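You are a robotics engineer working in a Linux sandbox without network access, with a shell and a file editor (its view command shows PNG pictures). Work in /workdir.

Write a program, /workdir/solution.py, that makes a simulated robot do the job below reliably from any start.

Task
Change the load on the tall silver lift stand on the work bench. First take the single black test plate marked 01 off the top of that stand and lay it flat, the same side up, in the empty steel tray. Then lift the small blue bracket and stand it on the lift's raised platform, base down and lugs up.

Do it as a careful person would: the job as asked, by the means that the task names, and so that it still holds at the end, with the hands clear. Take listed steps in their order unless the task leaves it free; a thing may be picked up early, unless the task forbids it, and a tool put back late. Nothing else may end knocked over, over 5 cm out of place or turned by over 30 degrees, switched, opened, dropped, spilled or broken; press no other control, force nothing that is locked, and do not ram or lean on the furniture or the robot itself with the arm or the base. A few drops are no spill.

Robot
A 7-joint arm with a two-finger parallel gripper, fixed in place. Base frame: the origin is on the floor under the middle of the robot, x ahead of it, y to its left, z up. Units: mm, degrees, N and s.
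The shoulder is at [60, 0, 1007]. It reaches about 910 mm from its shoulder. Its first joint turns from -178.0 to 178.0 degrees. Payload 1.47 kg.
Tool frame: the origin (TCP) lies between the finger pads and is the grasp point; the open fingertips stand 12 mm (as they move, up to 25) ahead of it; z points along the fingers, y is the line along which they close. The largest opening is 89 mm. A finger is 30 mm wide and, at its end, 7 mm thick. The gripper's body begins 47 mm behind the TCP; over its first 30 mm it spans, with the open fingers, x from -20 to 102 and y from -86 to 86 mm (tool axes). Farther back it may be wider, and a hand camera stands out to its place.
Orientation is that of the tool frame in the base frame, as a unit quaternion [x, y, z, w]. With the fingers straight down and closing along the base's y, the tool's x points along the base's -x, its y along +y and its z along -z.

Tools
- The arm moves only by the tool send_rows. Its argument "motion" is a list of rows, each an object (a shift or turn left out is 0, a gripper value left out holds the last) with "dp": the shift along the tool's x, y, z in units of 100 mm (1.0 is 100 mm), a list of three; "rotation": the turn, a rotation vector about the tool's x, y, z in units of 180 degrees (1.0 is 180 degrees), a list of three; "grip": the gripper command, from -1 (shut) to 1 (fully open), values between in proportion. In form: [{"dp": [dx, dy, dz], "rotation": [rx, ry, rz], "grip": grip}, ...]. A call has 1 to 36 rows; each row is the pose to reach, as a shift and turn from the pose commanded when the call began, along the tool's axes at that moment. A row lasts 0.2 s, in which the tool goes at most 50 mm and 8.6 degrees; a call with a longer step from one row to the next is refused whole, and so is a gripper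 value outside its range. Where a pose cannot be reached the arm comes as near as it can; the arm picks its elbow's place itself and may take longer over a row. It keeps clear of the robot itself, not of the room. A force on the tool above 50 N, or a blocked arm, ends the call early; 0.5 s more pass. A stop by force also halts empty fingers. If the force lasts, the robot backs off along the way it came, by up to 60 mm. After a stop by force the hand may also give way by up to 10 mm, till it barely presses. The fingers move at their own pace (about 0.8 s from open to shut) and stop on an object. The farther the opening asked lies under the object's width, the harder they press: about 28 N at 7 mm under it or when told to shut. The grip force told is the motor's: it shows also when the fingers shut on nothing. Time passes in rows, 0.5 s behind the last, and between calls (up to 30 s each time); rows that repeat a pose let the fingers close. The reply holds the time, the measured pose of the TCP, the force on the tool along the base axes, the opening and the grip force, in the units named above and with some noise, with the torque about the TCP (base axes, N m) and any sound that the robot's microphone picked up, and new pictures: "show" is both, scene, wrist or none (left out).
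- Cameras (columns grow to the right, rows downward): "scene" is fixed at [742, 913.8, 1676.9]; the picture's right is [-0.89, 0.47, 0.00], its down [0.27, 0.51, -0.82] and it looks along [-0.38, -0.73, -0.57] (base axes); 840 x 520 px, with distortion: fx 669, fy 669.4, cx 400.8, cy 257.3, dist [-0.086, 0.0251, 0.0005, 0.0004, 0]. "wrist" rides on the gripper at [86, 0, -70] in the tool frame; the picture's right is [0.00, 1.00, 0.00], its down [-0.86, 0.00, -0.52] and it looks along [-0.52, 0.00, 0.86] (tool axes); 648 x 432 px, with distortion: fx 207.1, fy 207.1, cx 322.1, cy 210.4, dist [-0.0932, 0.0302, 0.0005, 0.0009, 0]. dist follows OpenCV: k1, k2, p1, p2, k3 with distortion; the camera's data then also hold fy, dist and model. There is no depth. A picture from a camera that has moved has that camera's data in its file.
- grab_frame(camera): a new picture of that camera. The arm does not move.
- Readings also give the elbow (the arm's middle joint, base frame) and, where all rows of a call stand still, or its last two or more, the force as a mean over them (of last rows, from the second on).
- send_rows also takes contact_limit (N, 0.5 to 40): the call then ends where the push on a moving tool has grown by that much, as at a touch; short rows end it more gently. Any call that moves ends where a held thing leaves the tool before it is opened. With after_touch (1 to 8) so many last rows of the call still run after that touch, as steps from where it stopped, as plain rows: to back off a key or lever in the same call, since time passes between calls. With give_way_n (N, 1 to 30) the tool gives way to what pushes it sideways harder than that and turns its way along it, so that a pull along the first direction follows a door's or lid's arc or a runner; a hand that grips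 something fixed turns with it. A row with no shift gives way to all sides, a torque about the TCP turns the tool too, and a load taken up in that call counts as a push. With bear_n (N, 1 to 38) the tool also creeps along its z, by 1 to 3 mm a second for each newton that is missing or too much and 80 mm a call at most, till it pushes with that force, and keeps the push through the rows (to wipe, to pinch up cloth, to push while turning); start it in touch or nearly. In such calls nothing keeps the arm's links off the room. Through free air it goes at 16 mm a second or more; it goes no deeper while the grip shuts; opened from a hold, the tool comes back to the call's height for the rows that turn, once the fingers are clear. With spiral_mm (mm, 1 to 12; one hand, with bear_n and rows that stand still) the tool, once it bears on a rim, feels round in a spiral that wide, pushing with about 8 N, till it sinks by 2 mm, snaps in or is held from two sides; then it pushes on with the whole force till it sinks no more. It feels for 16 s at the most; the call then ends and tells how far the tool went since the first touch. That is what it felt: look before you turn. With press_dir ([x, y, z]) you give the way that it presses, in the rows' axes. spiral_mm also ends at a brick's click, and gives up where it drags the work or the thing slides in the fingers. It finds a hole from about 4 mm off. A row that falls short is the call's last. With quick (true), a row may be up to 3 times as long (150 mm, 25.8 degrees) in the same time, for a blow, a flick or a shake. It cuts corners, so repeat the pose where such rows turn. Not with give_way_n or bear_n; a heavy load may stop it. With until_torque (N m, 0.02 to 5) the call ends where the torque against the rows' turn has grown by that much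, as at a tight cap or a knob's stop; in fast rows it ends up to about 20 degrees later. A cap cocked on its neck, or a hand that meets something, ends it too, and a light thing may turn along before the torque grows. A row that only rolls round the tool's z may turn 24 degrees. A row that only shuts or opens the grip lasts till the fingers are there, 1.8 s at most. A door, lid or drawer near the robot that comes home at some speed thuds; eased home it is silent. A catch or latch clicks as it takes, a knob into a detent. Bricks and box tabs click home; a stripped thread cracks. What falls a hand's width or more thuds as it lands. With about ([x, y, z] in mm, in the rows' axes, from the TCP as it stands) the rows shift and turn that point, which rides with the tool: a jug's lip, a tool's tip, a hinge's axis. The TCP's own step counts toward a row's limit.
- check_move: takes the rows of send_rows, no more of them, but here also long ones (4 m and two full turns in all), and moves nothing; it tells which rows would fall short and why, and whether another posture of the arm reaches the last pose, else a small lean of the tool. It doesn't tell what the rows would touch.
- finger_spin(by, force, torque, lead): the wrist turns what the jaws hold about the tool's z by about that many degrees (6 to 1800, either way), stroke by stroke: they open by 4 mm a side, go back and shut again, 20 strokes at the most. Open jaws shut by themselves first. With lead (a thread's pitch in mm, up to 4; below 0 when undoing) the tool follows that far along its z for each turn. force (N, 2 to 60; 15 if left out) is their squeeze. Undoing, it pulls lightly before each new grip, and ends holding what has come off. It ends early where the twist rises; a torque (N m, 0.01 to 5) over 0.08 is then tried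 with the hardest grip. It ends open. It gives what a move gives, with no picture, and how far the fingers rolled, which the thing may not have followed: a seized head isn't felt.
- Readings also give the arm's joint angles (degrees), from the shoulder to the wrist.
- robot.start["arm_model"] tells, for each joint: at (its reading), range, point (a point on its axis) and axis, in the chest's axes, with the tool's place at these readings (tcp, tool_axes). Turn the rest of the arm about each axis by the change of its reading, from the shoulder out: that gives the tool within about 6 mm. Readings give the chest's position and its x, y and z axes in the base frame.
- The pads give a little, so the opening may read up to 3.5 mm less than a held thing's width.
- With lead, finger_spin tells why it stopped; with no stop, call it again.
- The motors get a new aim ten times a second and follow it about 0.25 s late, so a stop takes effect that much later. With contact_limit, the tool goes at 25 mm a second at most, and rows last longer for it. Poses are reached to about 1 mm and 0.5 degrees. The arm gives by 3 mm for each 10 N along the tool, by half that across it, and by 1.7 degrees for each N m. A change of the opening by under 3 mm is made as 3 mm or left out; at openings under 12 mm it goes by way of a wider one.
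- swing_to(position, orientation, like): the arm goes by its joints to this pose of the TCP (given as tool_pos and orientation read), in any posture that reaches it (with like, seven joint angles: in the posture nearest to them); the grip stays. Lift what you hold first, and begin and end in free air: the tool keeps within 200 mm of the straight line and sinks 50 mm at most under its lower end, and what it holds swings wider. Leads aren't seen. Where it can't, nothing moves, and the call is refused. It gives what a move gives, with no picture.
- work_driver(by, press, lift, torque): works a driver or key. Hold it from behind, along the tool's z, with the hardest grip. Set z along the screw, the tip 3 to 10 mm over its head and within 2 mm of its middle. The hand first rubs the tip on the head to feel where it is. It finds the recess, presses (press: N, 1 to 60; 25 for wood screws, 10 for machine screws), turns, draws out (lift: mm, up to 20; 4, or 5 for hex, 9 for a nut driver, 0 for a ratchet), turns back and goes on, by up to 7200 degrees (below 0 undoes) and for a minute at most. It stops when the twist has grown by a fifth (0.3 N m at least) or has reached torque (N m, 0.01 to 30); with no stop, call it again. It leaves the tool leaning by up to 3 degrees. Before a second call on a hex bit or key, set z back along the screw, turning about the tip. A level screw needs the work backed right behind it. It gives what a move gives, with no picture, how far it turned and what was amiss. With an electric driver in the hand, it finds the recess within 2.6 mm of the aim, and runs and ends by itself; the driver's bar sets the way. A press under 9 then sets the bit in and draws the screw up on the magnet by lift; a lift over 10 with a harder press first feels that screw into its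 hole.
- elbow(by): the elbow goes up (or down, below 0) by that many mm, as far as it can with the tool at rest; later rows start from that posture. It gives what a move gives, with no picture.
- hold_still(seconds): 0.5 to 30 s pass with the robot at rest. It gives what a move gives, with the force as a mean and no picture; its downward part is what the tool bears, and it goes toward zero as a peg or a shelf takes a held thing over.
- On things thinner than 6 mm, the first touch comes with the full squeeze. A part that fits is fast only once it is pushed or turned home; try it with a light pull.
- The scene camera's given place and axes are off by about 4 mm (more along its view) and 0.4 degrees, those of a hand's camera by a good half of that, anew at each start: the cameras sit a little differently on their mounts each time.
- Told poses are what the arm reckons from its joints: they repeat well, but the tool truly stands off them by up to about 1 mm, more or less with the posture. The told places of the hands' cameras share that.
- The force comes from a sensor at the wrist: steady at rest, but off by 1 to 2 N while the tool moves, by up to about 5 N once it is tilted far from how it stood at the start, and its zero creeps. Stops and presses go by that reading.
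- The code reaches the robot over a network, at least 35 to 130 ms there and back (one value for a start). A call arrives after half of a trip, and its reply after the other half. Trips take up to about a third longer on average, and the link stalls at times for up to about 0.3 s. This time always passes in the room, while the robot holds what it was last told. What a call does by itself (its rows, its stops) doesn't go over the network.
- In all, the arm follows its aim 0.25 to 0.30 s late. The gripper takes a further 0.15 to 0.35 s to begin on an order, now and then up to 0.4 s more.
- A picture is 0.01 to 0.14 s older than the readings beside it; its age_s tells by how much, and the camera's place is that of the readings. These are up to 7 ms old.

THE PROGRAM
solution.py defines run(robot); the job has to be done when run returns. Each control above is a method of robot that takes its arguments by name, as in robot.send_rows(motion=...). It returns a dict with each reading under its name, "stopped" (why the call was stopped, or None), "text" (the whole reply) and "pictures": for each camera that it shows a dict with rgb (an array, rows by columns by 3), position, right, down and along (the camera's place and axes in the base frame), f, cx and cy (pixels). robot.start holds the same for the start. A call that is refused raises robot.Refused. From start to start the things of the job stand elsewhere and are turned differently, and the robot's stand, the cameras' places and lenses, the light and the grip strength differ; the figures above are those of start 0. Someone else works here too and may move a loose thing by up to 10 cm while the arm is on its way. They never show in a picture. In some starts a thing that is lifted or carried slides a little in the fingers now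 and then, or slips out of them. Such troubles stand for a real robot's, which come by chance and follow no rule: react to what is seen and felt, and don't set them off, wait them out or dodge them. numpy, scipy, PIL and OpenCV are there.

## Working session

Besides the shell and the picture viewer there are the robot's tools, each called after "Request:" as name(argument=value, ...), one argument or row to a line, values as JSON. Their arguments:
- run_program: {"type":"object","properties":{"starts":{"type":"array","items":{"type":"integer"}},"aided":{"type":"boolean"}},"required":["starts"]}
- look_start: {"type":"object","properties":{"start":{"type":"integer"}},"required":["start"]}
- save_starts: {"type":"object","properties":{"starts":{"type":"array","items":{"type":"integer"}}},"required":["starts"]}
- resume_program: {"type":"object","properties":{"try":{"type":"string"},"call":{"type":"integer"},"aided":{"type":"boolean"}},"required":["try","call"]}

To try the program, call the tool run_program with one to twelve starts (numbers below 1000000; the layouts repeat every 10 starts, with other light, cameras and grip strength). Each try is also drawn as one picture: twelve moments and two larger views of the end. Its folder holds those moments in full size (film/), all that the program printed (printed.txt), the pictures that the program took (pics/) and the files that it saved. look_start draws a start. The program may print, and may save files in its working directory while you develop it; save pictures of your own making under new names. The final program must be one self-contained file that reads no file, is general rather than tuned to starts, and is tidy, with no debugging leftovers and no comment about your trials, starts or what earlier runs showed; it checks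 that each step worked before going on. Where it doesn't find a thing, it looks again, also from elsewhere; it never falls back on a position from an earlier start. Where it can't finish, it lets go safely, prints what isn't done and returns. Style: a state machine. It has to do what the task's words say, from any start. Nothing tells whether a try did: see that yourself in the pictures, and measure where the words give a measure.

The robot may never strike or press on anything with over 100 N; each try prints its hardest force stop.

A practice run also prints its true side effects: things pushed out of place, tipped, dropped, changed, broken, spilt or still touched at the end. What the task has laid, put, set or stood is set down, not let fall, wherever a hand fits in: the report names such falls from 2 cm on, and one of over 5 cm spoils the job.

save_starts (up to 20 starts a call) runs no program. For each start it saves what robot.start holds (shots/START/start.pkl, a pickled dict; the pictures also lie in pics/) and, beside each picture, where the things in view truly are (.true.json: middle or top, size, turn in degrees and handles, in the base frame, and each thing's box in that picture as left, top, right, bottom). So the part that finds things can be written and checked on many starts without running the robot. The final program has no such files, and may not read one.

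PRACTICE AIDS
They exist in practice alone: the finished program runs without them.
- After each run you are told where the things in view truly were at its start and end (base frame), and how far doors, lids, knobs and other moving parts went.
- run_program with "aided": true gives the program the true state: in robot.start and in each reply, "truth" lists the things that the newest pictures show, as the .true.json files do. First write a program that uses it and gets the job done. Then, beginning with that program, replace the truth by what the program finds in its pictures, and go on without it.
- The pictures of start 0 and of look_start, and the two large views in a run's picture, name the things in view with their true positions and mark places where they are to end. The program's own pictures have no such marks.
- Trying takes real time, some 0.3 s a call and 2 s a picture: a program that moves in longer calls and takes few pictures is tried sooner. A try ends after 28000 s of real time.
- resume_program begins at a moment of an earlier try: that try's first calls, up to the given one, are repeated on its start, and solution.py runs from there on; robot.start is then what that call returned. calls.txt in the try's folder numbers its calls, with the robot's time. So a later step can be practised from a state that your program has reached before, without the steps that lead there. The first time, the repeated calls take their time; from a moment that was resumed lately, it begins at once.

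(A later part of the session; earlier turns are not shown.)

```bash
cd /workdir && cat dev/p4_motion.py
```

```text
# ---------------------------------------------------------------- moving and looking

class Setback(Exception):
    """A step did not work out; the state machine tries it another way."""


class Dropped(Setback):
    pass


class Rig:
    """The robot, with what it holds: planned moves, the gripper and the cameras."""
    TRAVEL_GAP = 12.0
    LIGHT_TOUCH = 1.0          # the lift's platform sinks under about twice this force

    def __init__(self, robot):
        self.robot, self.reading = robot, robot.start
        self.arm = Arm(robot.start)
        self.room = Room(self.arm.shoulder)
        self.held = self.grip = None
        self.way_out = []
        self.offsets = []
        camera = View(robot.start['pictures']['wrist'])
        self.camera = shift(*camera.origin)
        self.camera[:3, :3] = camera.axes.T
        self.camera = np.linalg.inv(self.pose) @ self.camera

    @property
    def pose(self):
        pose = shift(*self.reading['tool_pos'])
        pose[:3, :3] = Rotation.from_quat(self.reading['orientation']).as_matrix()
        return pose

    @property
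    def joints(self):
        return np.array(self.reading['joint angles'], float)

    @property
    def opening(self):
        return float(np.clip(self.reading['opening'], 0, FULL_OPENING))

    @property
    def held_pose(self):
        return self.pose @ np.linalg.inv(self.grip.tool)

    def call(self, control, **arguments):
        """Runs a control and tells why it stopped early, if it did."""
        try:
            self.reading = getattr(self.robot, control)(**arguments)
        except self.robot.Refused as refusal:
            raise Setback(f'{control} was refused: {refusal}') from None
        stopped = self.reading['stopped']
        if self.held and (self.opening < self.grip.width - 6 or 'left the tool' in (stopped or '')):
            raise Dropped(f'{self.held.name} left the fingers')
        return stopped

    def rows(self, poses):
        steps = (difference(self.pose, pose) for pose in poses)
        return [{'dp': (move / 100).tolist(), 'rotation': (spin / 180).tolist()} for move, spin in steps]

    def glide(self, target, step=40.0):
        """Goes straight to a pose, starting and ending gently, by at most step mm a row."""
        length, angle = distance(self.pose, target)
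        count = int(np.pi / 2 * max(length / step, angle / 8)) + 1
        if count > 36:
            self.glide(between(self.pose, target, [0.5])[0], step)
            return self.glide(target, step)
        shares = (1 - np.cos(np.pi * np.arange(1, count + 1) / count)) / 2
        stopped = self.call('send_rows', motion=self.rows(between(self.pose, target, shares)))
        if not close(self.pose, target, 6, 3):
            raise Setback(f'a move fell short: {stopped}')

    def reach(self, target, step):
        """Goes to a pose unless the tool is there, and once more if it ends a little off."""
        for _ in range(2):
            if not close(self.pose, target, 1.0, 0.6):
                self.glide(target, step)

    def feel(self, target, step):
        """Goes slowly toward a pose; True if something is touched on the way, twice at the same place."""
        start, touch = self.pose, None
        for _ in range(12):
            count = int(np.clip(np.ceil(distance(self.pose, target)[0] / step), 1, 36))
            poses = between(self.pose, target, np.arange(1, count + 1) / count)
            if not self.call('send_rows', motion=self.rows(poses), contact_limit=self.LIGHT_TOUCH):
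                return False
            if touch is not None and close(touch, self.pose, 2.0, 2):
                break
            touch, step = self.pose, min(step, 1.5)
            back = (start - target)[:3, 3]
            self.glide(shift(*3 * back / max(np.linalg.norm(back), 1e-6)) @ touch)
        return True

    def set_opening(self, opening):
        if abs(opening - self.opening) > 1:
            self.call('send_rows', motion=[{'grip': 2 * opening / FULL_OPENING - 1}] * 2)

    def in_reach(self, poses):
        return 'every row is in reach' in self.robot.check_move(motion=self.rows(poses))['text']

    def view(self, picture, offset=(0, 0, 0), margin=9):
        """A picture as a view with the hand masked out."""
        view = View(picture, offset)
        view.hide(finger_shape(self.opening) + hand_shape(self.opening)[:3], self.pose, margin)
        return view

    def look(self):
        """A new view from the hand camera. Also measures how a held load now sits in the fingers."""
        picture = self.robot.grab_frame(camera='wrist')['pictures']['wrist']
        if not self.held and self.opening > 84 and len(self.offsets) < 5:
            offset = mount_offset(picture, self.pose, self.opening)
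            if offset is not None:
                self.offsets.append(offset)
        view = self.view(picture, np.median(self.offsets, axis=0), 3) if self.offsets else self.view(picture)
        if self.held:
            fit = fit_outline(self.held.shape, np.linalg.inv(self.grip.tool), [view.within(self.pose)],
                              self.held.cue, BETWEEN_PADS, 14)
            if fit.good(0.55, 0.2):
                self.grip = replace(self.grip, tool=np.linalg.inv(fit.pose))
            view.hide(self.held.shape, self.held_pose, 5)
        self.room.note(view)
        return view

    def look_from_outside(self):
        return self.view(self.robot.grab_frame(camera='scene')['pictures']['scene'])

    def hand_gaps(self, tools, opening):
        points, radii = hand_spheres(round(opening, 1))
        return self.room.clearance(apply(tools, points), radii)

    def postures(self, chains):
        """For each chain of poses, the best posture in which the arm can go along it, as cost and first joints."""
        seeds = self.arm.seeds(chains[:, 0])
        poses = np.repeat(chains, seeds.shape[1], 0)
        first, usable = self.arm.solve(poses[:, 0], seeds.reshape(-1, 7), 24)
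        costs = abs(first - self.joints).max(1) / 200
        joints = first.copy()
        for index in range(chains.shape[1]):
            if not usable.any():
                break
            solved, reached = self.arm.solve(poses[usable, index], joints[usable], 7)
            centres, radii = self.arm.spheres(solved)
            off_column = np.linalg.norm((centres - self.arm.shoulder)[:, :4, :2], axis=-1) > 135
            reached &= (off_column | (centres[:, :4, 2] > self.arm.shoulder[2] + 160)).all(1)
            reached &= (self.room.clearance(centres, radii) > 10) & (abs(solved - joints[usable]).max(1) < 70)
            costs[usable] += self.arm.strain(solved).sum(1) / 2
            joints[usable] = solved
            usable[usable] = reached
        costs = np.where(usable, costs, np.inf).reshape(seeds.shape[:2])
        return costs.min(1), first.reshape(seeds.shape)[np.arange(len(chains)), costs.argmin(1)]

    def is_clear(self, postures):
        """Whether the arm, the hand and what it holds keep clear of the room along a path."""
        tools = self.arm.forward(postures)[0]
        gaps = self.hand_gaps(tools, np.round(self.opening))
        gaps = np.minimum(gaps, self.room.clearance(*self.arm.spheres(postures)))
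        if self.held:
            points = np.vstack(self.held.shape + [filled(self.held.shape[0], 12)])
            gaps = np.minimum(gaps, self.room.clearance(apply(tools @ np.linalg.inv(self.grip.tool), points), 0))
        return gaps.min() > min(self.TRAVEL_GAP, gaps[0] - 1, gaps[-1] - 1)

    def straight_path(self, poses, then=()):
        """The postures on straight ways from here through poses, or None if they or those then are not clear."""
        path = self.arm.follow([self.pose, *poses], self.joints)
        if path is None or not self.is_clear(path):
            return None
        rest = self.arm.follow([poses[-1], *then], path[-1])
        if rest is None or self.room.clearance(*self.arm.spheres(rest)).min() < 5:
            return None
        return path if self.in_reach([*poses, *then]) else None

    def leave(self):
        """Backs out of the place where the hand last worked."""
        while self.way_out:
            self.glide(self.way_out.pop(0), 25.0)

    def rise(self):
        """Goes up to where it can travel, if the way there is clear."""
        risen = self.room.gate_over(self.pose)
        if not close(self.pose, risen, 2, 1) and self.straight_path([risen]) is not None:
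            self.glide(risen)

    def travel(self, target, gate, joints, then=()):
        """Goes to a target, if need be by way of its gate in the given posture, so that the poses then can follow."""
        self.leave()
        risen = self.room.gate_over(self.pose)
        middle = between(risen, gate, [0.5])[0]
        middle[:3, 3] = *self.arm.shoulder[:2] + polar(380, heading(middle[:3, 3] - self.arm.shoulder)), BENCH_Z + 420
        for route in ([target], [gate, target], [risen, target], [risen, gate, target], [risen, middle, gate, target]):
            path = self.straight_path(route, then)
            if path is not None and (self.held or abs(path[-1] - joints).max() < 70):
                break
        else:
            self.rise()
            self.swing(joints)
            route = [target]
            if self.straight_path(route, then) is None:
                raise Setback('the arm cannot get there')
        for pose in route:
            if not close(self.pose, pose, 2, 1):
                self.glide(pose)

    def swing(self, joints):
        """Changes posture by the joints, directly or by way of raised postures; a load is kept over the bench."""
        first, last = self.arm.raised(self.joints), self.arm.raised(joints)
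        paths = []
        for stops in ([], [last], [first], [first, last]):
            corners = [self.joints, *stops, joints]
            legs = [np.linspace(start, end, 8 * int(abs(end - start).max() / 50 + 1) + 1)[1:]
                    for start, end in zip(corners, corners[1:])]
            paths.append(np.vstack([self.joints, *legs]))
        paths = [path for path in paths if self.is_clear(path)]
        if not paths:
            raise Setback('there is no clear way there')
        path = min(paths, key=lambda path: bool(self.held) and not self.room.over_bench(self.arm.forward(path)[0]))
        for like, pose in zip(path[8::8], self.arm.forward(path[8::8])[0]):
            self.call('swing_to', position=pose[:3, 3].tolist(), like=like.tolist(),
                      orientation=Rotation.from_matrix(pose[:3, :3]).as_quat().tolist())
            if not close(self.pose, pose, 8, 4) or abs(self.joints - like).max() > 40:
                raise Setback('a swing fell short')

    def visit(self, poses, costs):
        """Goes to the cheapest of some poses in free air that it can get to, and tells which, or None."""
        chains = np.array([(self.room.gate_over(pose), pose) for pose in poses])
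        strain, joints = self.postures(chains)
        costs = np.where(self.hand_gaps(chains, FULL_OPENING).min(1) > 25, strain + costs, np.inf)
        for index in [index for index in np.argsort(costs)[:4] if np.isfinite(costs[index])]:
            try:
                self.travel(chains[index, 1], chains[index, 0], joints[index])
                return index
            except Dropped:
                raise
            except Setback:
                continue
        return None


# ---------------------------------------------------------------- planning grips

@dataclass
class Work:
    """A pose of the tool at a load, for picking it up or putting it down."""
    tool: np.ndarray
    grip: Grip
    cost: float
    goal: np.ndarray = None        # the pose in which the load is to be put
    joints: np.ndarray = None      # the posture at its gate
    final: bool = False            # the goal is where the load belongs


def has_room(rig, work):
    """Whether the hand fits at a work, with the fingers open and shut, and on its way there."""
    if (rig.room.clearance(apply(work.tool, np.vstack(finger_shape(work.grip.width))), 0) < 0.2
            or rig.hand_gaps(work.tool, work.grip.opening) < 0.2):
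        return False
    gate, hover = rig.room.approach(work.tool)
    return rig.hand_gaps(between(hover, gate, [0, 0.33, 0.66, 1]), work.grip.opening).min() > 2


def workable(rig, works, limit):
    """The cheapest of the works for which the hand has room and the arm a posture, with their whole cost."""
    works = [replace(work, cost=work.cost + 2 * rig.room.mishaps_at(work.tool))
             for work in works if work.tool[2, 2] < 0.3 and abs(work.tool[2, 1]) < 0.6]
    works.sort(key=lambda work: work.cost)
    found = []
    for first in range(0, len(works), 60):
        batch = [work for work in works[first:first + 60] if has_room(rig, work)]
        if batch:
            costs, joints = rig.postures(np.array([(*rig.room.approach(work.tool), work.tool) for work in batch]))
            found += [replace(work, cost=work.cost + cost, joints=posture)
                      for work, cost, posture in zip(batch, costs, joints) if np.isfinite(cost)]
        if len(found) >= limit:
            break
    return sorted(found, key=lambda work: work.cost)[:limit]


def touchdown(load, goal, grip):
    """The tool's pose at which the load, or the fingertips that reach past it, come down at a goal."""
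    tool = goal @ grip.tool
    return shift(z=max(0.0, lowest(load.shape, goal) - lowest(finger_shape(grip.width), tool)) + 0.5) @ tool


def destinations(rig, load):
    """Lists of (pose, cost) where the load may be put: where it belongs, then places for a new grip."""
    spots = rig.room.free_spots(np.r_[load.seat(rig.room)[:2, 3], BENCH_Z])
    as_it_lies = resting(load.shape, shift(*-load.pose[:3, 3]) @ load.pose, 0)
    return [load.goals(rig.room)] + [
        [(shift(*spot) @ turn('z', yaw) @ lie, 0.3 * rank + slope(lie) / 60)
         for rank, spot in enumerate(spots) for lie in lies
         for yaw in heading(spot - rig.arm.shoulder) + np.arange(0, 360, 45)]
        for lies in (*load.halfway_lies(), [as_it_lies])]


def placings(load, goals, grip, cost=0.0):
    """The works that put the load, so gripped, at the goals, with the fingers closing along a level line."""
    return [Work(touchdown(load, goal, grip), grip, cost + extra, goal)
            for goal, extra in goals if abs((goal @ grip.tool)[2, 1]) < 0.1]


def plan_pick(rig, load):
    """The best grip on the load with which it can also be put where it belongs, or else a step nearer to that."""
    for thin_things in (True, False):
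        rig.room.update(load.shape, load.pose, thin_things)
        picks = workable(rig, [Work(load.pose @ grip.tool, grip, grip.cost) for grip in load.grips], 80)
        if picks and load.is_placed(rig.room):
            return picks[0]
        for goals in destinations(rig, load):
            places = workable(rig, [work for pick in picks for work in placings(load, goals, pick.grip, pick.cost)], 25)
            pairs = [(place.cost + abs(place.joints - pick.joints).max() / 120, pick)
                     for place in places for pick in picks if pick.grip is place.grip]
            if pairs:
                return min(pairs, key=lambda pair: pair[0])[1]
    raise Setback(f'there is no way to grip {load.name}')


def plan_place(rig, load, aside):
    """The best work that puts the held load down; with aside, not where it belongs."""
    rig.room.update(load.shape, load.pose)
    for stage, goals in enumerate(destinations(rig, load)):
        places = [] if aside and stage == 0 else workable(rig, placings(load, goals, rig.grip), 25)
        if places:
            return replace(places[0], final=stage == 0)
    raise Setback(f'there is no way to put {load.name} down')
```

```bash
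cd /workdir && cat dev/p5_job.py; cat dev/build.sh; cat dev/dbg.py
```

```text
# ---------------------------------------------------------------- the job

class State(Enum):
    SURVEY = auto()        # find the lift, with the plate on it, and the tray
    SEARCH = auto()        # look over the bench for the load
    INSPECT = auto()       # look at it closely
    PICK = auto()
    CARRY = auto()         # bring it over its place, or over a place for a new grip
    FIND_TRAY = auto()     # the tray is not under the held plate
    LOWER = auto()         # set it down by feel and let go
    CHECK = auto()         # see that it lies where it belongs
    REVIEW = auto()        # see that both loads are still in place
    GIVE_UP = auto()
    DONE = auto()


class Job:
    TRIES = {State.SURVEY: 8, State.SEARCH: 10, State.INSPECT: 120, State.PICK: 50, State.CARRY: 50,
             State.FIND_TRAY: 10, State.REVIEW: 4}
    # Pairs of places high over the bench: azimuth from straight toward the work, and radius.
    LOOKOUTS = [[(-14, 360), (14, 360)], [(-30, 400), (0, 310)], [(28, 400), (-4, 420)], [(-55, 400), (-22, 330)]]

    def __init__(self, robot):
        self.rig = Rig(robot)
        self.room = self.rig.room
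        self.plate, self.bracket = Plate(), Bracket()
        self.to_do = [self.plate, self.bracket]
        self.work = None           # the picking or putting that is under way
        self.misses = 0            # setbacks with the load in this grip
        self.tray_stayed = False   # a second search found the tray in the same place
        self.reviewed = False
        self.tries = dict.fromkeys(State, 0)
        self.trouble = None

        views = [self.rig.view(picture) for picture in robot.start['pictures'].values()]
        for view in views:
            self.room.note(view)
        self.room.face_bench()
        self.room.forget()
        self.bracket.leads = self.bracket.sightings(views, self.room)[:1]

    @property
    def load(self):
        return self.to_do[0]

    def run(self):
        state = State.SURVEY
        while state is not State.DONE:
            self.tries[state] += 1
            if self.tries[state] > self.TRIES.get(state, np.inf):
                state = State.GIVE_UP
            try:
                state = getattr(self, state.name.lower())()
            except Setback as setback:
                self.trouble = setback
                print(f'{state.name}: {setback}')
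                state = self.after_setback(state, setback)

    def after_setback(self, state, setback):
        rig, work, self.work = self.rig, self.work, None
        if isinstance(setback, Dropped):
            pose, rig.held = rig.held_pose, None
            self.load.leads = [self.room.lift[:3, 3]] * self.room.at_lift(pose) + [np.r_[pose[:2, 3], BENCH_Z]]
            return State.INSPECT
        if state not in (State.PICK, State.CARRY, State.LOWER, State.CHECK):
            return state
        if work is not None:
            self.room.mishaps.append(work.tool)
        if rig.held:
            self.misses += 1
            return State.CARRY
        self.load.leads = [self.load.pose[:3, 3]]
        return State.INSPECT

    # ------------------------------------------------------------ looking

    def overview(self, attempt):
        """Views of the whole bench from high up; other ones at each attempt."""
        rig, room, views = self.rig, self.room, []
        now = heading(rig.pose[:3, 3] - room.shoulder) - room.facing
        tilts = (15, 25, 5) if rig.held else (40, 30, 50)
        for azimuth, radius in sorted(self.LOOKOUTS[attempt % len(self.LOOKOUTS)], key=lambda at: abs(at[0] - now)):
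            place = shift(*room.shoulder[:2] + polar(radius, room.facing + azimuth), BENCH_Z + 470)
            if rig.visit([place @ leaning(room.facing + azimuth / 2, tilt) for tilt in tilts], [0, 2, 2]) is not None:
                if not rig.held:
                    rig.set_opening(FULL_OPENING)
                views.append(rig.look())
        if not views:
            raise Setback('no place to look from can be reached')
        return views

    def close_views(self, spot):
        """Two views of a spot from near by, from different directions."""
        rig, views = self.rig, []
        outward = heading(spot - self.room.shoulder)
        poses, costs = [], []
        for azimuth, tilt, away in itertools.product(range(-90, 91, 30), (0, 15, 35, 50, 65, 80), (210, 300)):
            camera = leaning(outward + azimuth, tilt) @ rig.camera
            camera[:3, 3] = spot - away * camera[:3, 2]
            poses.append(camera @ np.linalg.inv(rig.camera))
            costs.append(abs(azimuth) / 120 + abs(tilt - 31) / 40 + (away - 210) / 60)
        directions = (np.array(poses) @ rig.camera)[:, :3, 2]
        for _ in range(2):
            chosen = rig.visit(poses, costs)
            if chosen is None:
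                raise Setback('no place to look from can be reached')
            rig.set_opening(FULL_OPENING)
            views.append(rig.look())
            costs = costs + 10 * (directions @ directions[chosen] > np.cos(np.radians(25)))
        return views

    def spot_tray(self, views, middle, reach):
        pose = find_rectangle(TRAY_SHAPE, TRAY_SIZE, [BENCH_Z + TRAY_RIM], views, 'yellow', SLIDING, middle, reach)
        if pose is not None:
            self.room.tray = pose
        return pose is not None

    def refit_tray(self, views):
        """Follows the tray in new views; False if it is not to be seen in them."""
        fit = fit_outline(TRAY_SHAPE, self.room.tray, views, 'yellow', SLIDING, 12)
        if not fit.good(0.78, 0.15):
            return self.spot_tray(views, self.room.tray[:3, 3], 260)
        self.room.tray = fit.pose
        return True

    def refit_platform(self, view):
        fit = fit_outline(PLATFORM_SHAPE, self.room.lift, [view], 'colour', LEVEL)
        if not fit.good(0.7, 0.5):
            raise Setback("the lift's platform is not to be seen in its raised place")
        self.room.set_lift(fit.pose)

    def refit_load(self, freedom):
        """Measures the load again in a new view, and tells how far it was off."""
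        load = self.load
        fit = fit_outline(load.shape, load.pose, [self.rig.look()], load.cue, freedom, 12)
        if not fit.good(0.65):
            self.work = None
            raise Setback(f'{load.name} is not where it was')
        error, load.pose = distance(load.pose, fit.pose)[0], fit.pose
        if load is self.plate and not load.handled:
            self.room.set_lift(load.pose @ shift(z=-PLATE_THICK / 2))
        return error

    # ------------------------------------------------------------ states

    def survey(self):
        room, plate = self.room, self.plate
        views = self.overview(self.tries[State.SURVEY] - 1)
        levels = BENCH_Z + PLATFORM_HEIGHT + PLATE_THICK + np.array([-10, 0, 10])
        pose = find_rectangle(plate.shape, plate.size, levels, views, plate.cue, LEVEL,
                              room.shoulder[:2] + polar(620, room.facing), 340)
        if pose is not None:
            plate.pose = pose
            room.set_lift(pose @ shift(z=-PLATE_THICK / 2))
        if not self.spot_tray(views, room.middle, 500):
            self.spot_tray([self.rig.look_from_outside()], room.middle, 500)
        if plate.pose is None or room.tray is None:
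            raise Setback('the test plate or the tray is not to be seen')
        self.bracket.leads = self.bracket.sightings(views, room)[:1] or self.bracket.leads
        return State.PICK

    def search(self):
        load = self.load
        self.room.forget()
        views = self.overview(self.tries[State.SEARCH] - 1)
        self.refit_tray(views)
        for spot in load.sightings(views, self.room) + load.sightings([self.rig.look_from_outside()], self.room):
            if len(load.leads) < 3 and all(np.linalg.norm(spot - other) > 70 for other in load.leads):
                load.leads.append(spot)
        if load.handled:
            load.leads.insert(1, self.room.lift[:3, 3])
        return State.INSPECT

    def inspect(self):
        load = self.load
        if load is self.plate and not load.handled:
            return State.SURVEY
        if not load.leads:
            return State.SEARCH
        spot = load.leads.pop(0)
        views = self.close_views(spot)
        if self.room.tray_margin(spot[None])[0] > -80:
            self.refit_tray(views)
        pose = load.recognise(views, spot, self.room)
        if pose is None:
            raise Setback(f'{load.name} is not there')
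        load.pose = pose
        if np.linalg.norm(pose[:2, 3] - spot[:2]) > 45:
            load.leads.insert(0, pose[:3, 3])
            return State.INSPECT
        if not load.is_placed(self.room):
            return State.PICK
        # What has fallen into its place is set down anew, if the fingers can get at it.
        load.reseatings += not load.set_down
        return self.next_load() if load.set_down or load.reseatings > 4 else State.PICK

    def pick(self):
        rig, room, load = self.rig, self.room, self.load
        work = self.work = plan_pick(rig, load)
        grip = work.grip
        gate, hover = room.approach(work.tool)
        at_lift = room.at_lift(work.tool)
        rig.travel(gate if at_lift else hover, gate, work.joints, then=[hover, work.tool])
        rig.set_opening(grip.opening)
        if at_lift:
            self.refit_load(SLIDING)
            rig.way_out = [gate]
        for _ in range(3):
            rig.reach(room.approach(load.pose @ grip.tool)[1], 25.0)
            if self.refit_load(LEVEL if at_lift and load is self.plate else SLIDING) < 4:
                break

        tool = load.pose @ grip.tool
        gate, hover = room.approach(tool)
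        rig.reach(hover, 10.0)
        rig.way_out = [hover, gate] if at_lift else [hover]
        if not rig.feel(between(hover, tool, [0.4])[0], 4.0):
            rig.feel(tool, 2.0)
        if not close(rig.pose, tool, 2.5, 2):
            raise Setback(f'the fingers met something on their way to {load.name}')

        load.handled, load.set_down, self.reviewed = True, False, False
        rig.set_opening(0)
        if abs(rig.opening - grip.width + 0.5) > 3.5:
            rig.set_opening(grip.opening)
            raise Setback(f'the fingers did not close on {load.name}')
        rig.held, rig.grip = load, replace(grip, tool=np.linalg.inv(load.pose) @ rig.pose)
        self.misses = 0
        if load.is_placed(room):
            self.work = replace(work, tool=rig.pose, goal=load.pose, final=True)
            rig.glide(shift(z=12) @ rig.pose, 4.0)
            return State.LOWER
        rig.glide(rig.way_out.pop(0), 8.0)
        rig.leave()
        return State.CARRY

    def carry(self):
        rig, room, load = self.rig, self.room, self.load
        work = self.work = plan_place(rig, load, aside=self.misses > 2)
        gate, hover = room.approach(work.tool)
        at_lift = room.at_lift(work.tool)
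        rig.travel(gate if at_lift else hover, gate, work.joints, then=[hover, work.tool])
        if not at_lift:
            rig.way_out = [hover]
            rig.feel(shift(z=30) @ work.tool, 5.0)

        view, goal = rig.look(), work.goal
        if work.final:
            in_seat = np.linalg.inv(load.seat(room)) @ goal
            if at_lift:
                self.refit_platform(view)
            elif not (self.refit_tray([view]) or self.tray_stayed):
                return State.FIND_TRAY
            goal, self.tray_stayed = load.seat(room) @ in_seat, False
        tool = touchdown(load, goal, rig.grip)
        if not close(tool, work.tool, 15, 12):
            return State.CARRY

        self.work = replace(work, tool=tool, goal=goal)
        gate, hover = room.approach(tool)
        rig.way_out = [gate] if at_lift else [hover]
        rig.reach(hover if at_lift else shift(z=30) @ tool, 20.0)
        rig.way_out = [hover, gate] if at_lift else [hover]
        return State.LOWER

    def find_tray(self):
        before = self.room.tray
        self.rig.leave()
        if not (self.refit_tray([self.rig.look()]) or self.refit_tray([self.rig.look_from_outside()])
                or self.spot_tray(self.overview(self.tries[State.FIND_TRAY] - 1), before[:3, 3], 450)):
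            raise Setback('the tray is not to be seen')
        self.tray_stayed = distance(before, self.room.tray)[0] < 5
        return State.CARRY

    def lower(self):
        rig, load, work = self.rig, self.load, self.work
        if not (rig.feel(shift(z=9) @ work.tool, 3.0) or rig.feel(shift(z=-8) @ work.tool, 1.0)):
            raise Setback(f'nothing bears {load.name} there')
        if work.final and rig.pose[2, 3] - work.tool[2, 3] > 12:
            raise Setback(f'{load.name} met something on its way down')
        load.pose, load.set_down, load.leads = work.goal, work.final, [work.goal[:3, 3]]
        rig.held = self.work = None
        rig.set_opening(rig.grip.opening)
        return State.CHECK if work.final else State.INSPECT

    def check(self):
        rig, load, views = self.rig, self.load, []
        while rig.way_out:
            rig.glide(rig.way_out.pop(0), 15.0 if views else 8.0)
            views.append(rig.look())
        fit = fit_outline(load.shape, load.pose, views, load.cue, LEVEL if len(views) > 1 else SLIDING, 12)
        if not fit.good():
            raise Setback(f'{load.name} does not lie as it was put')
        load.pose = fit.pose
        if load is self.plate and not (shows_mark(views[0], load.pose) and self.refit_tray(views)):
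            raise Setback('the plate is not seen face up in the tray')
        if not load.is_placed(self.room):
            raise Setback(f'{load.name} is not where it belongs')
        return self.next_load()

    def next_load(self):
        self.to_do.pop(0)
        if self.to_do:
            return State.INSPECT
        return State.DONE if self.reviewed else State.REVIEW

    def review(self):
        views = self.overview(self.tries[State.REVIEW] - 1)
        self.refit_tray(views)
        self.reviewed = True
        for load in (self.plate, self.bracket):
            fit = fit_outline(load.shape, load.pose, views, load.cue, SLIDING, 3)
            if not (fit.good() and close(fit.pose, load.pose, 10, 15) and load.is_placed(self.room)):
                self.to_do.append(load)
                load.leads = [load.pose[:3, 3]]
        return State.INSPECT if self.to_do else State.DONE

    def give_up(self):
        """Puts down what is held, on the bare bench if it can, and backs away."""
        rig = self.rig
        try:
            rig.leave()
            if rig.held:
                self.put_aside()
            rig.rise()
        except Setback as setback:
            print(f'GIVE_UP: {setback}')
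        for load in self.to_do:
            print(f'Not done: {load.task}. Last trouble: {self.trouble}')
        return State.DONE

    def put_aside(self):
        rig = self.rig
        for spot in self.room.free_spots(rig.pose[:3, 3]):
            over = shift(*spot + (0, 0, 110) - rig.pose[:3, 3]) @ rig.pose
            if rig.straight_path([over]) is not None:
                rig.glide(over)
                break
        if not self.room.over_bench(rig.held_pose):
            raise Setback(f'there is no safe place to let go of {rig.held.name}')
        for _ in range(10):
            if rig.feel(shift(z=-60) @ rig.pose, 2.0):
                rig.held = None
                return rig.set_opening(rig.grip.opening)
        raise Setback(f'nothing bears {rig.held.name}')


def run(robot):
    Job(robot).run()
#!/bin/bash
# build.sh [dbg] [extra files]
cd /workdir; cat dev/p1_geometry.py dev/p2_vision.py dev/p3_models.py dev/p4_motion.py dev/p5_job.py > dev/vis.py
cp dev/vis.py solution.py
for f in "$@"; do cat dev/$f.py >> solution.py; done
python3 -m py_compile solution.py && wc -l solution.py


# ================================================================ DEV ONLY
import time as _time, traceback as _tb
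np.set_printoptions(precision=1, suppress=True, linewidth=170)
TRUTH = {}; LAST = {'n': 0, 'state': []}
import pickle as _pk
def _platen():
    return (TRUTH.get('lift platen') or {}).get('now')
_look = Rig.look
def _new_look(rig):
    g0 = rig.grip; v = _look(rig); LAST['n'] += 1; job = LAST['job']
    print(f"    view {LAST['n']:03d}", '' if not rig.held else f"held {_desc(rig.held_pose)} change {np.round(difference(g0.tool, rig.grip.tool), 1).tolist()}" + _tr('black test plate' if rig.held is job.plate else 'small blue bracket'))
    _pk.dump(dict(pic=LAST['pic'], tool=rig.pose, opening=rig.opening, held=rig.held and rig.held.name, held_pose=rig.held and rig.held_pose, grip0=g0 and g0.tool,
                  offsets=list(rig.offsets), truth=dict(TRUTH), state=list(LAST['state']), lift=rig.room.lift, tray=rig.room.tray,
                  plate=job.plate.pose, bracket=job.bracket.pose), open(f"v_{LAST['n']:03d}.pkl", 'wb'))
    return v
Rig.look = _new_look
class _Spy:
    def __init__(s, robot):
        s.r = robot; s.start = robot.start; s.Refused = robot.Refused; s.note(robot.start)
    def note(s, rep):
        for t in rep.get('truth') or []: TRUTH[t['name']] = t
        return rep
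    def __getattr__(s, name):
        def f(**k):
            try: rep = s.note(getattr(s.r, name)(**k))
            except s.Refused as e: print('    REFUSED', name, e); raise
            if name == 'check_move':
                if 'every row' not in rep['text']: print('    check:', rep['text'][:150])
            elif name == 'grab_frame': LAST['pic'] = rep['pictures'][k['camera']]; LAST['camera'] = k['camera']
            else: print(f"    {name[:5]} n={len(k.get('motion', []))} t={rep['time_s']} p={rep['tool_pos']} F={rep['wrist_force']} w={rep['opening']} J={np.round(rep['joint angles']).astype(int).tolist()} L={_platen()} {(rep['stopped'] or '')[:50]}")
            return rep
        return f
def _desc(T): return f"{T[:3,3]} yaw {heading(T[:3,0]):.1f} slope {slope(T):.1f}"
def _tr(n):
    t = TRUTH.get(n); return '' if not t else f" TRUE {t.get('centre', t.get('top'))} {t.get('yaw')} tilt {t.get('tilt')} {t.get('foot_top_z')}"
def _wrap(name):
    old = getattr(Job, name)
    def new(self, *a):
        t0 = _time.process_time(); name.startswith('refit') or print(f'>> {name}'); LAST['state'].append(name)
        try: return old(self, *a)
        finally:
            LAST['state'].pop()
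            l = self.to_do[0] if self.to_do else self.bracket
            if name in ('check', 'inspect') and l is self.bracket and l.pose is None: l = self.plate
            if l.pose is not None and name not in ('refit_tray', 'refit_platform'): print(f'<< {name} cpu {_time.process_time()-t0:.1f} {l.name} {_desc(l.pose)}' + _tr('black test plate' if l is self.plate else 'small blue bracket'))
            if name in ('survey', 'refit_platform', 'refit_tray', 'find_tray') and self.room.tray is not None and self.room.lift is not None: print('   tray', _desc(self.room.tray), _tr('parts tray'), 'lift', _desc(self.room.lift))
    setattr(Job, name, new)
for _n in 'survey search inspect pick carry lower check review give_up find_tray refit_load refit_platform refit_tray'.split(): _wrap(_n)
_pp = plan_pick
def plan_pick(rig, load):
    w = _pp(rig, load); z = w.tool[:3, 2]
    print(f'   PLAN pick az {heading(w.tool[:3,0]+z):.0f} tilt {np.degrees(np.arctan2(w.tool[2,0], -z[2])):.0f} width {w.grip.width} at {w.grip.tool[:3,3]} cost {w.cost:.2f} J {w.joints.round()}'); return w
_pl = plan_place
def plan_place(rig, load, aside):
    w = _pl(rig, load, aside); f = w.final; z = w.tool[:3, 2]
    print(f'   PLAN place final {f} {w.tool[:3,3]} az {heading(w.tool[:3,0]+z):.0f} tilt {np.degrees(np.arctan2(w.tool[2,0], -z[2])):.0f} cost {w.cost:.2f} J {w.joints.round()}'); return w
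_fo = fit_outline
def fit_outline(shape, pose, views, cue, freedom, reach=8.0):
    import sys
    f = _fo(shape, pose, views, cue, freedom, reach); who = sys._getframe(1).f_code.co_name
    if who not in ('mount_offset', '<listcomp>', 'match_bracket', 'find_rectangle'): print(f'      fit {who} {cue} support {f.support:.2f} seen {f.seen:.2f} moved {np.round(distance(pose, f.pose), 1)}')
    return f
_mb = match_bracket
def match_bracket(views, spot, z):
    r = _mb(views, spot, z); print(f'      match_bracket {r[0]:.2f} {_desc(r[1])}'); return r
def run(robot):
    job = LAST['job'] = Job(_Spy(robot))
    try: job.run()
    finally: print('\n' * 60, 'END', {k.name: v for k, v in job.tries.items() if v}, 'todo', [l.name for l in job.to_do], ' ' * 3000)
```

Request:
run_program(
  starts=[20,21,22,23,24,25,26,27],
  aided=true,
)

```text
start 20: the program ran to its end; ended at 151 s after 92 calls; force stops 0; side effects: none; picture: runs/014_start20/film.png
truly, at the start (base frame, mm): black test plate middle [597.0, 514.0, 1216.0], turned -43.0 degrees; parts tray top [333.0, 363.0, 903.0], turned -64.0 degrees; small blue bracket middle [533.0, 88.0, 919.0], turned 169.0 degrees; lift platen top top [597.0, 514.0, 1213.0], turned -45.0 degrees
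truly, at the end (base frame, mm): black test plate middle [333.0, 364.0, 906.0], turned -65.0 degrees; parts tray top [333.0, 363.0, 903.0], turned -64.0 degrees; small blue bracket middle [597.0, 514.0, 1232.0], turned -135.0 degrees; lift platen top top [597.0, 514.0, 1213.0], turned -45.0 degrees; lift platen middle [597.0, 514.0, 1181.0], slid to 99.5 (shut 0.0, open 100.0)
truly, parts that move: lift platen slides from 0 (shut) to 100 (open) mm: 100 at the start, 99.5 to 100 on the way, 99.5 at the end; air start button slides from 0 (shut) to 3 (open) mm: -0 at the start, -0 to -0 on the way, -0 at the end; air vent button slides from 0 (shut) to 3 (open) mm: -0 at the start, -0 to -0 on the way, -0 at the end; lift lever turns from -25 (shut) to 25 (open) degrees: 25 at the start, 25 to 25 on the way, 25 at the end

start 21: the program ran to its end; ended at 182 s after 118 calls; force stops 0; side effects: none; picture: runs/014_start21/film.png
truly, at the start (base frame, mm): black test plate middle [561.0, 408.0, 1216.0], turned -43.0 degrees; parts tray top [214.0, 302.0, 903.0], turned 30.0 degrees; small blue bracket middle [332.0, 133.0, 919.0], turned 26.0 degrees; lift platen top top [561.0, 408.0, 1213.0], turned -45.0 degrees; lift platen middle [561.0, 408.0, 1181.0], slid to 100.0 (shut 0.0, open 100.0)
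truly, at the end (base frame, mm): black test plate middle [214.0, 301.0, 906.0], turned 30.0 degrees; parts tray top [214.0, 302.0, 903.0], turned 30.0 degrees; small blue bracket middle [561.0, 408.0, 1232.0], turned 45.0 degrees; lift platen top top [561.0, 408.0, 1213.0], turned -45.0 degrees; lift platen middle [561.0, 408.0, 1181.0], slid to 99.7 (shut 0.0, open 100.0)
truly, parts that move: lift platen slides from 0 (shut) to 100 (open) mm: 100 at the start, 99.7 to 100 on the way, 99.7 at the end; air start button slides from 0 (shut) to 3 (open) mm: -0 at the start, -0 to -0 on the way, -0 at the end; air vent button slides from 0 (shut) to 3 (open) mm: -0 at the start, -0 to -0 on the way, -0 at the end; lift lever turns from -25 (shut) to 25 (open) degrees: 25 at the start, 25 to 25 on the way, 25 at the end

start 22: the program ran to its end; ended at 118 s after 68 calls; force stops 0; side effects: none; picture: runs/014_start22/film.png
truly, at the start (base frame, mm): black test plate middle [526.0, 443.0, 1216.0], turned -43.0 degrees; parts tray top [327.0, 314.0, 903.0], turned 141.0 degrees; small blue bracket middle [407.0, 91.0, 919.0], turned 141.0 degrees; lift platen top top [526.0, 443.0, 1213.0], turned -45.0 degrees; lift platen middle [526.0, 443.0, 1181.0], slid to 100.0 (shut 0.0, open 100.0)
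truly, at the end (base frame, mm): black test plate middle [325.0, 313.0, 906.0], turned -39.0 degrees; parts tray top [327.0, 314.0, 903.0], turned 141.0 degrees; small blue bracket middle [526.0, 445.0, 1232.0], turned -135.0 degrees; lift platen top top [526.0, 443.0, 1213.0], turned -45.0 degrees; lift platen middle [526.0, 443.0, 1181.0], slid to 99.8 (shut 0.0, open 100.0)
truly, parts that move: lift platen slides from 0 (shut) to 100 (open) mm: 100 at the start, 99.8 to 100 on the way, 99.8 at the end; air start button slides from 0 (shut) to 3 (open) mm: -0 at the start, -0 to -0 on the way, -0 at the end; air vent button slides from 0 (shut) to 3 (open) mm: -0 at the start, -0 to -0 on the way, -0 at the end; lift lever turns from -25 (shut) to 25 (open) degrees: 25 at the start, 25 to 25 on the way, 25 at the end

start 23: the program ran to its end; ended at 109 s after 68 calls; force stops 0; side effects: none; picture: runs/014_start23/film.png
truly, at the start (base frame, mm): black test plate middle [491.0, 478.0, 1216.0], turned -43.0 degrees; parts tray top [254.0, 459.0, 903.0], turned 58.0 degrees; small blue bracket middle [394.0, 180.0, 919.0], turned 42.0 degrees; lift platen top top [491.0, 478.0, 1213.0], turned -45.0 degrees
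truly, at the end (base frame, mm): black test plate middle [253.0, 459.0, 906.0], turned -32.0 degrees; parts tray top [254.0, 459.0, 903.0], turned 58.0 degrees; small blue bracket middle [490.0, 478.0, 1232.0], turned 45.0 degrees; lift platen top top [491.0, 478.0, 1213.0], turned -45.0 degrees; lift platen middle [491.0, 478.0, 1181.0], slid to 99.9 (shut 0.0, open 100.0)
truly, parts that move: lift platen slides from 0 (shut) to 100 (open) mm: 100 at the start, 99.9 to 100 on the way, 99.9 at the end; air start button slides from 0 (shut) to 3 (open) mm: -0 at the start, -0 to -0 on the way, -0 at the end; air vent button slides from 0 (shut) to 3 (open) mm: -0 at the start, -0 to -0 on the way, -0 at the end; lift lever turns from -25 (shut) to 25 (open) degrees: 25 at the start, 25 to 25 on the way, 25 at the end; pusher slides from 0 (shut) to 112 (open) mm: 0 at the start, 0 to 0 on the way, 0 at the end

start 24: the program ran to its end; ended at 121 s after 73 calls; force stops 0; side effects: none; picture: runs/014_start24/film.png
truly, at the start (base frame, mm): black test plate middle [561.0, 478.0, 1216.0], turned -43.0 degrees; parts tray top [406.0, 450.0, 903.0], turned 123.0 degrees; small blue bracket middle [573.0, -15.0, 919.0], turned 7.0 degrees; lift platen top top [561.0, 478.0, 1213.0], turned -45.0 degrees
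truly, at the end (base frame, mm): black test plate middle [406.0, 449.0, 906.0], turned -57.0 degrees; parts tray top [406.0, 450.0, 903.0], turned 123.0 degrees; small blue bracket middle [562.0, 480.0, 1232.0], turned 45.0 degrees; lift platen top top [561.0, 478.0, 1213.0], turned -45.0 degrees; lift platen middle [561.0, 478.0, 1181.0], slid to 99.8 (shut 0.0, open 100.0)
truly, parts that move: lift platen slides from 0 (shut) to 100 (open) mm: 100 at the start, 99.8 to 100 on the way, 99.8 at the end; air start button slides from 0 (shut) to 3 (open) mm: -0 at the start, -0 to -0 on the way, -0 at the end; air vent button slides from 0 (shut) to 3 (open) mm: -0 at the start, -0 to -0 on the way, -0 at the end; lift lever turns from -25 (shut) to 25 (open) degrees: 25 at the start, 25 to 25 on the way, 25 at the end

start 25: the program ran to its end; ended at 140 s after 92 calls; force stops 0; side effects: none; picture: runs/014_start25/film.png
truly, at the start (base frame, mm): black test plate middle [561.0, 478.0, 1216.0], turned -43.0 degrees; parts tray top [330.0, 381.0, 903.0], turned -133.0 degrees; small blue bracket middle [532.0, 77.0, 919.0], turned -17.0 degrees; lift platen top top [561.0, 478.0, 1213.0], turned -45.0 degrees
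truly, at the end (base frame, mm): black test plate middle [329.0, 381.0, 906.0], turned -43.0 degrees; parts tray top [330.0, 382.0, 903.0], turned -133.0 degrees; small blue bracket middle [561.0, 479.0, 1232.0], turned -135.0 degrees; lift platen top top [561.0, 478.0, 1213.0], turned -45.0 degrees; lift platen middle [561.0, 478.0, 1181.0], slid to 99.8 (shut 0.0, open 100.0)
truly, parts that move: lift platen slides from 0 (shut) to 100 (open) mm: 100 at the start, 99.8 to 100 on the way, 99.8 at the end; air start button slides from 0 (shut) to 3 (open) mm: -0 at the start, -0 to -0 on the way, -0 at the end; air vent button slides from 0 (shut) to 3 (open) mm: -0 at the start, -0 to -0 on the way, -0 at the end; lift lever turns from -25 (shut) to 25 (open) degrees: 25 at the start, 25 to 25 on the way, 25 at the end

start 26: the program ran to its end; ended at 118 s after 70 calls; force stops 0; side effects: none; picture: runs/014_start26/film.png
truly, at the start (base frame, mm): black test plate middle [526.0, 443.0, 1216.0], turned -43.0 degrees; parts tray top [175.0, 377.0, 903.0], turned 137.0 degrees; small blue bracket middle [245.0, 234.0, 919.0], turned -140.0 degrees; lift platen top top [526.0, 443.0, 1213.0], turned -45.0 degrees; lift platen middle [526.0, 443.0, 1181.0], slid to 100.0 (shut 0.0, open 100.0); steel parts tray middle [175.0, 377.0, 911.0], turned 137.0 degrees
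truly, at the end (base frame, mm): black test plate middle [174.0, 376.0, 906.0], turned 47.0 degrees; parts tray top [175.0, 377.0, 903.0], turned 137.0 degrees; small blue bracket middle [526.0, 444.0, 1232.0], turned 46.0 degrees; lift platen top top [526.0, 443.0, 1213.0], turned -45.0 degrees; lift platen middle [526.0, 443.0, 1181.0], slid to 99.6 (shut 0.0, open 100.0)
truly, parts that move: lift platen slides from 0 (shut) to 100 (open) mm: 100 at the start, 99.6 to 100 on the way, 99.6 at the end; air start button slides from 0 (shut) to 3 (open) mm: -0 at the start, -0 to -0 on the way, -0 at the end; air vent button slides from 0 (shut) to 3 (open) mm: -0 at the start, -0 to -0 on the way, -0 at the end; lift lever turns from -25 (shut) to 25 (open) degrees: 25 at the start, 25 to 25 on the way, 25 at the end; pusher slides from 0 (shut) to 112 (open) mm: 0 at the start, 0 to 0 on the way, 0 at the end

start 27: the program ran to its end; ended at 249 s after 161 calls; force stops 0; side effects: none; picture: runs/014_start27/film.png
truly, at the start (base frame, mm): black test plate middle [491.0, 478.0, 1216.0], turned -43.0 degrees; parts tray top [290.0, 266.0, 903.0], turned 53.0 degrees; small blue bracket middle [472.0, -52.0, 919.0], turned -61.0 degrees; lift platen top top [491.0, 478.0, 1213.0], turned -45.0 degrees; lift platen middle [491.0, 478.0, 1181.0], slid to 100.0 (shut 0.0, open 100.0); steel parts tray middle [290.0, 266.0, 911.0], turned 53.0 degrees
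truly, at the end (base frame, mm): black test plate middle [290.0, 265.0, 906.0], turned 53.0 degrees; parts tray top [290.0, 266.0, 903.0], turned 53.0 degrees; small blue bracket middle [491.0, 478.0, 1229.0], turned 45.0 degrees; lift platen top top [491.0, 478.0, 1210.0], turned -45.0 degrees; lift platen middle [491.0, 478.0, 1177.0], slid to 96.4 (shut 0.0, open 100.0)
truly, parts that move: lift platen slides from 0 (shut) to 100 (open) mm: 100 at the start, 96.4 to 100 on the way, 96.4 at the end; air start button slides from 0 (shut) to 3 (open) mm: -0 at the start, -0 to -0 on the way, -0 at the end; air vent button slides from 0 (shut) to 3 (open) mm: -0 at the start, -0 to -0 on the way, -0 at the end; lift lever turns from -25 (shut) to 25 (open) degrees: 25 at the start, 25 to 25 on the way, 25 at the end; pusher slides from 0 (shut) to 112 (open) mm: 0 at the start, 0 to 0 on the way, 0 at the end
```

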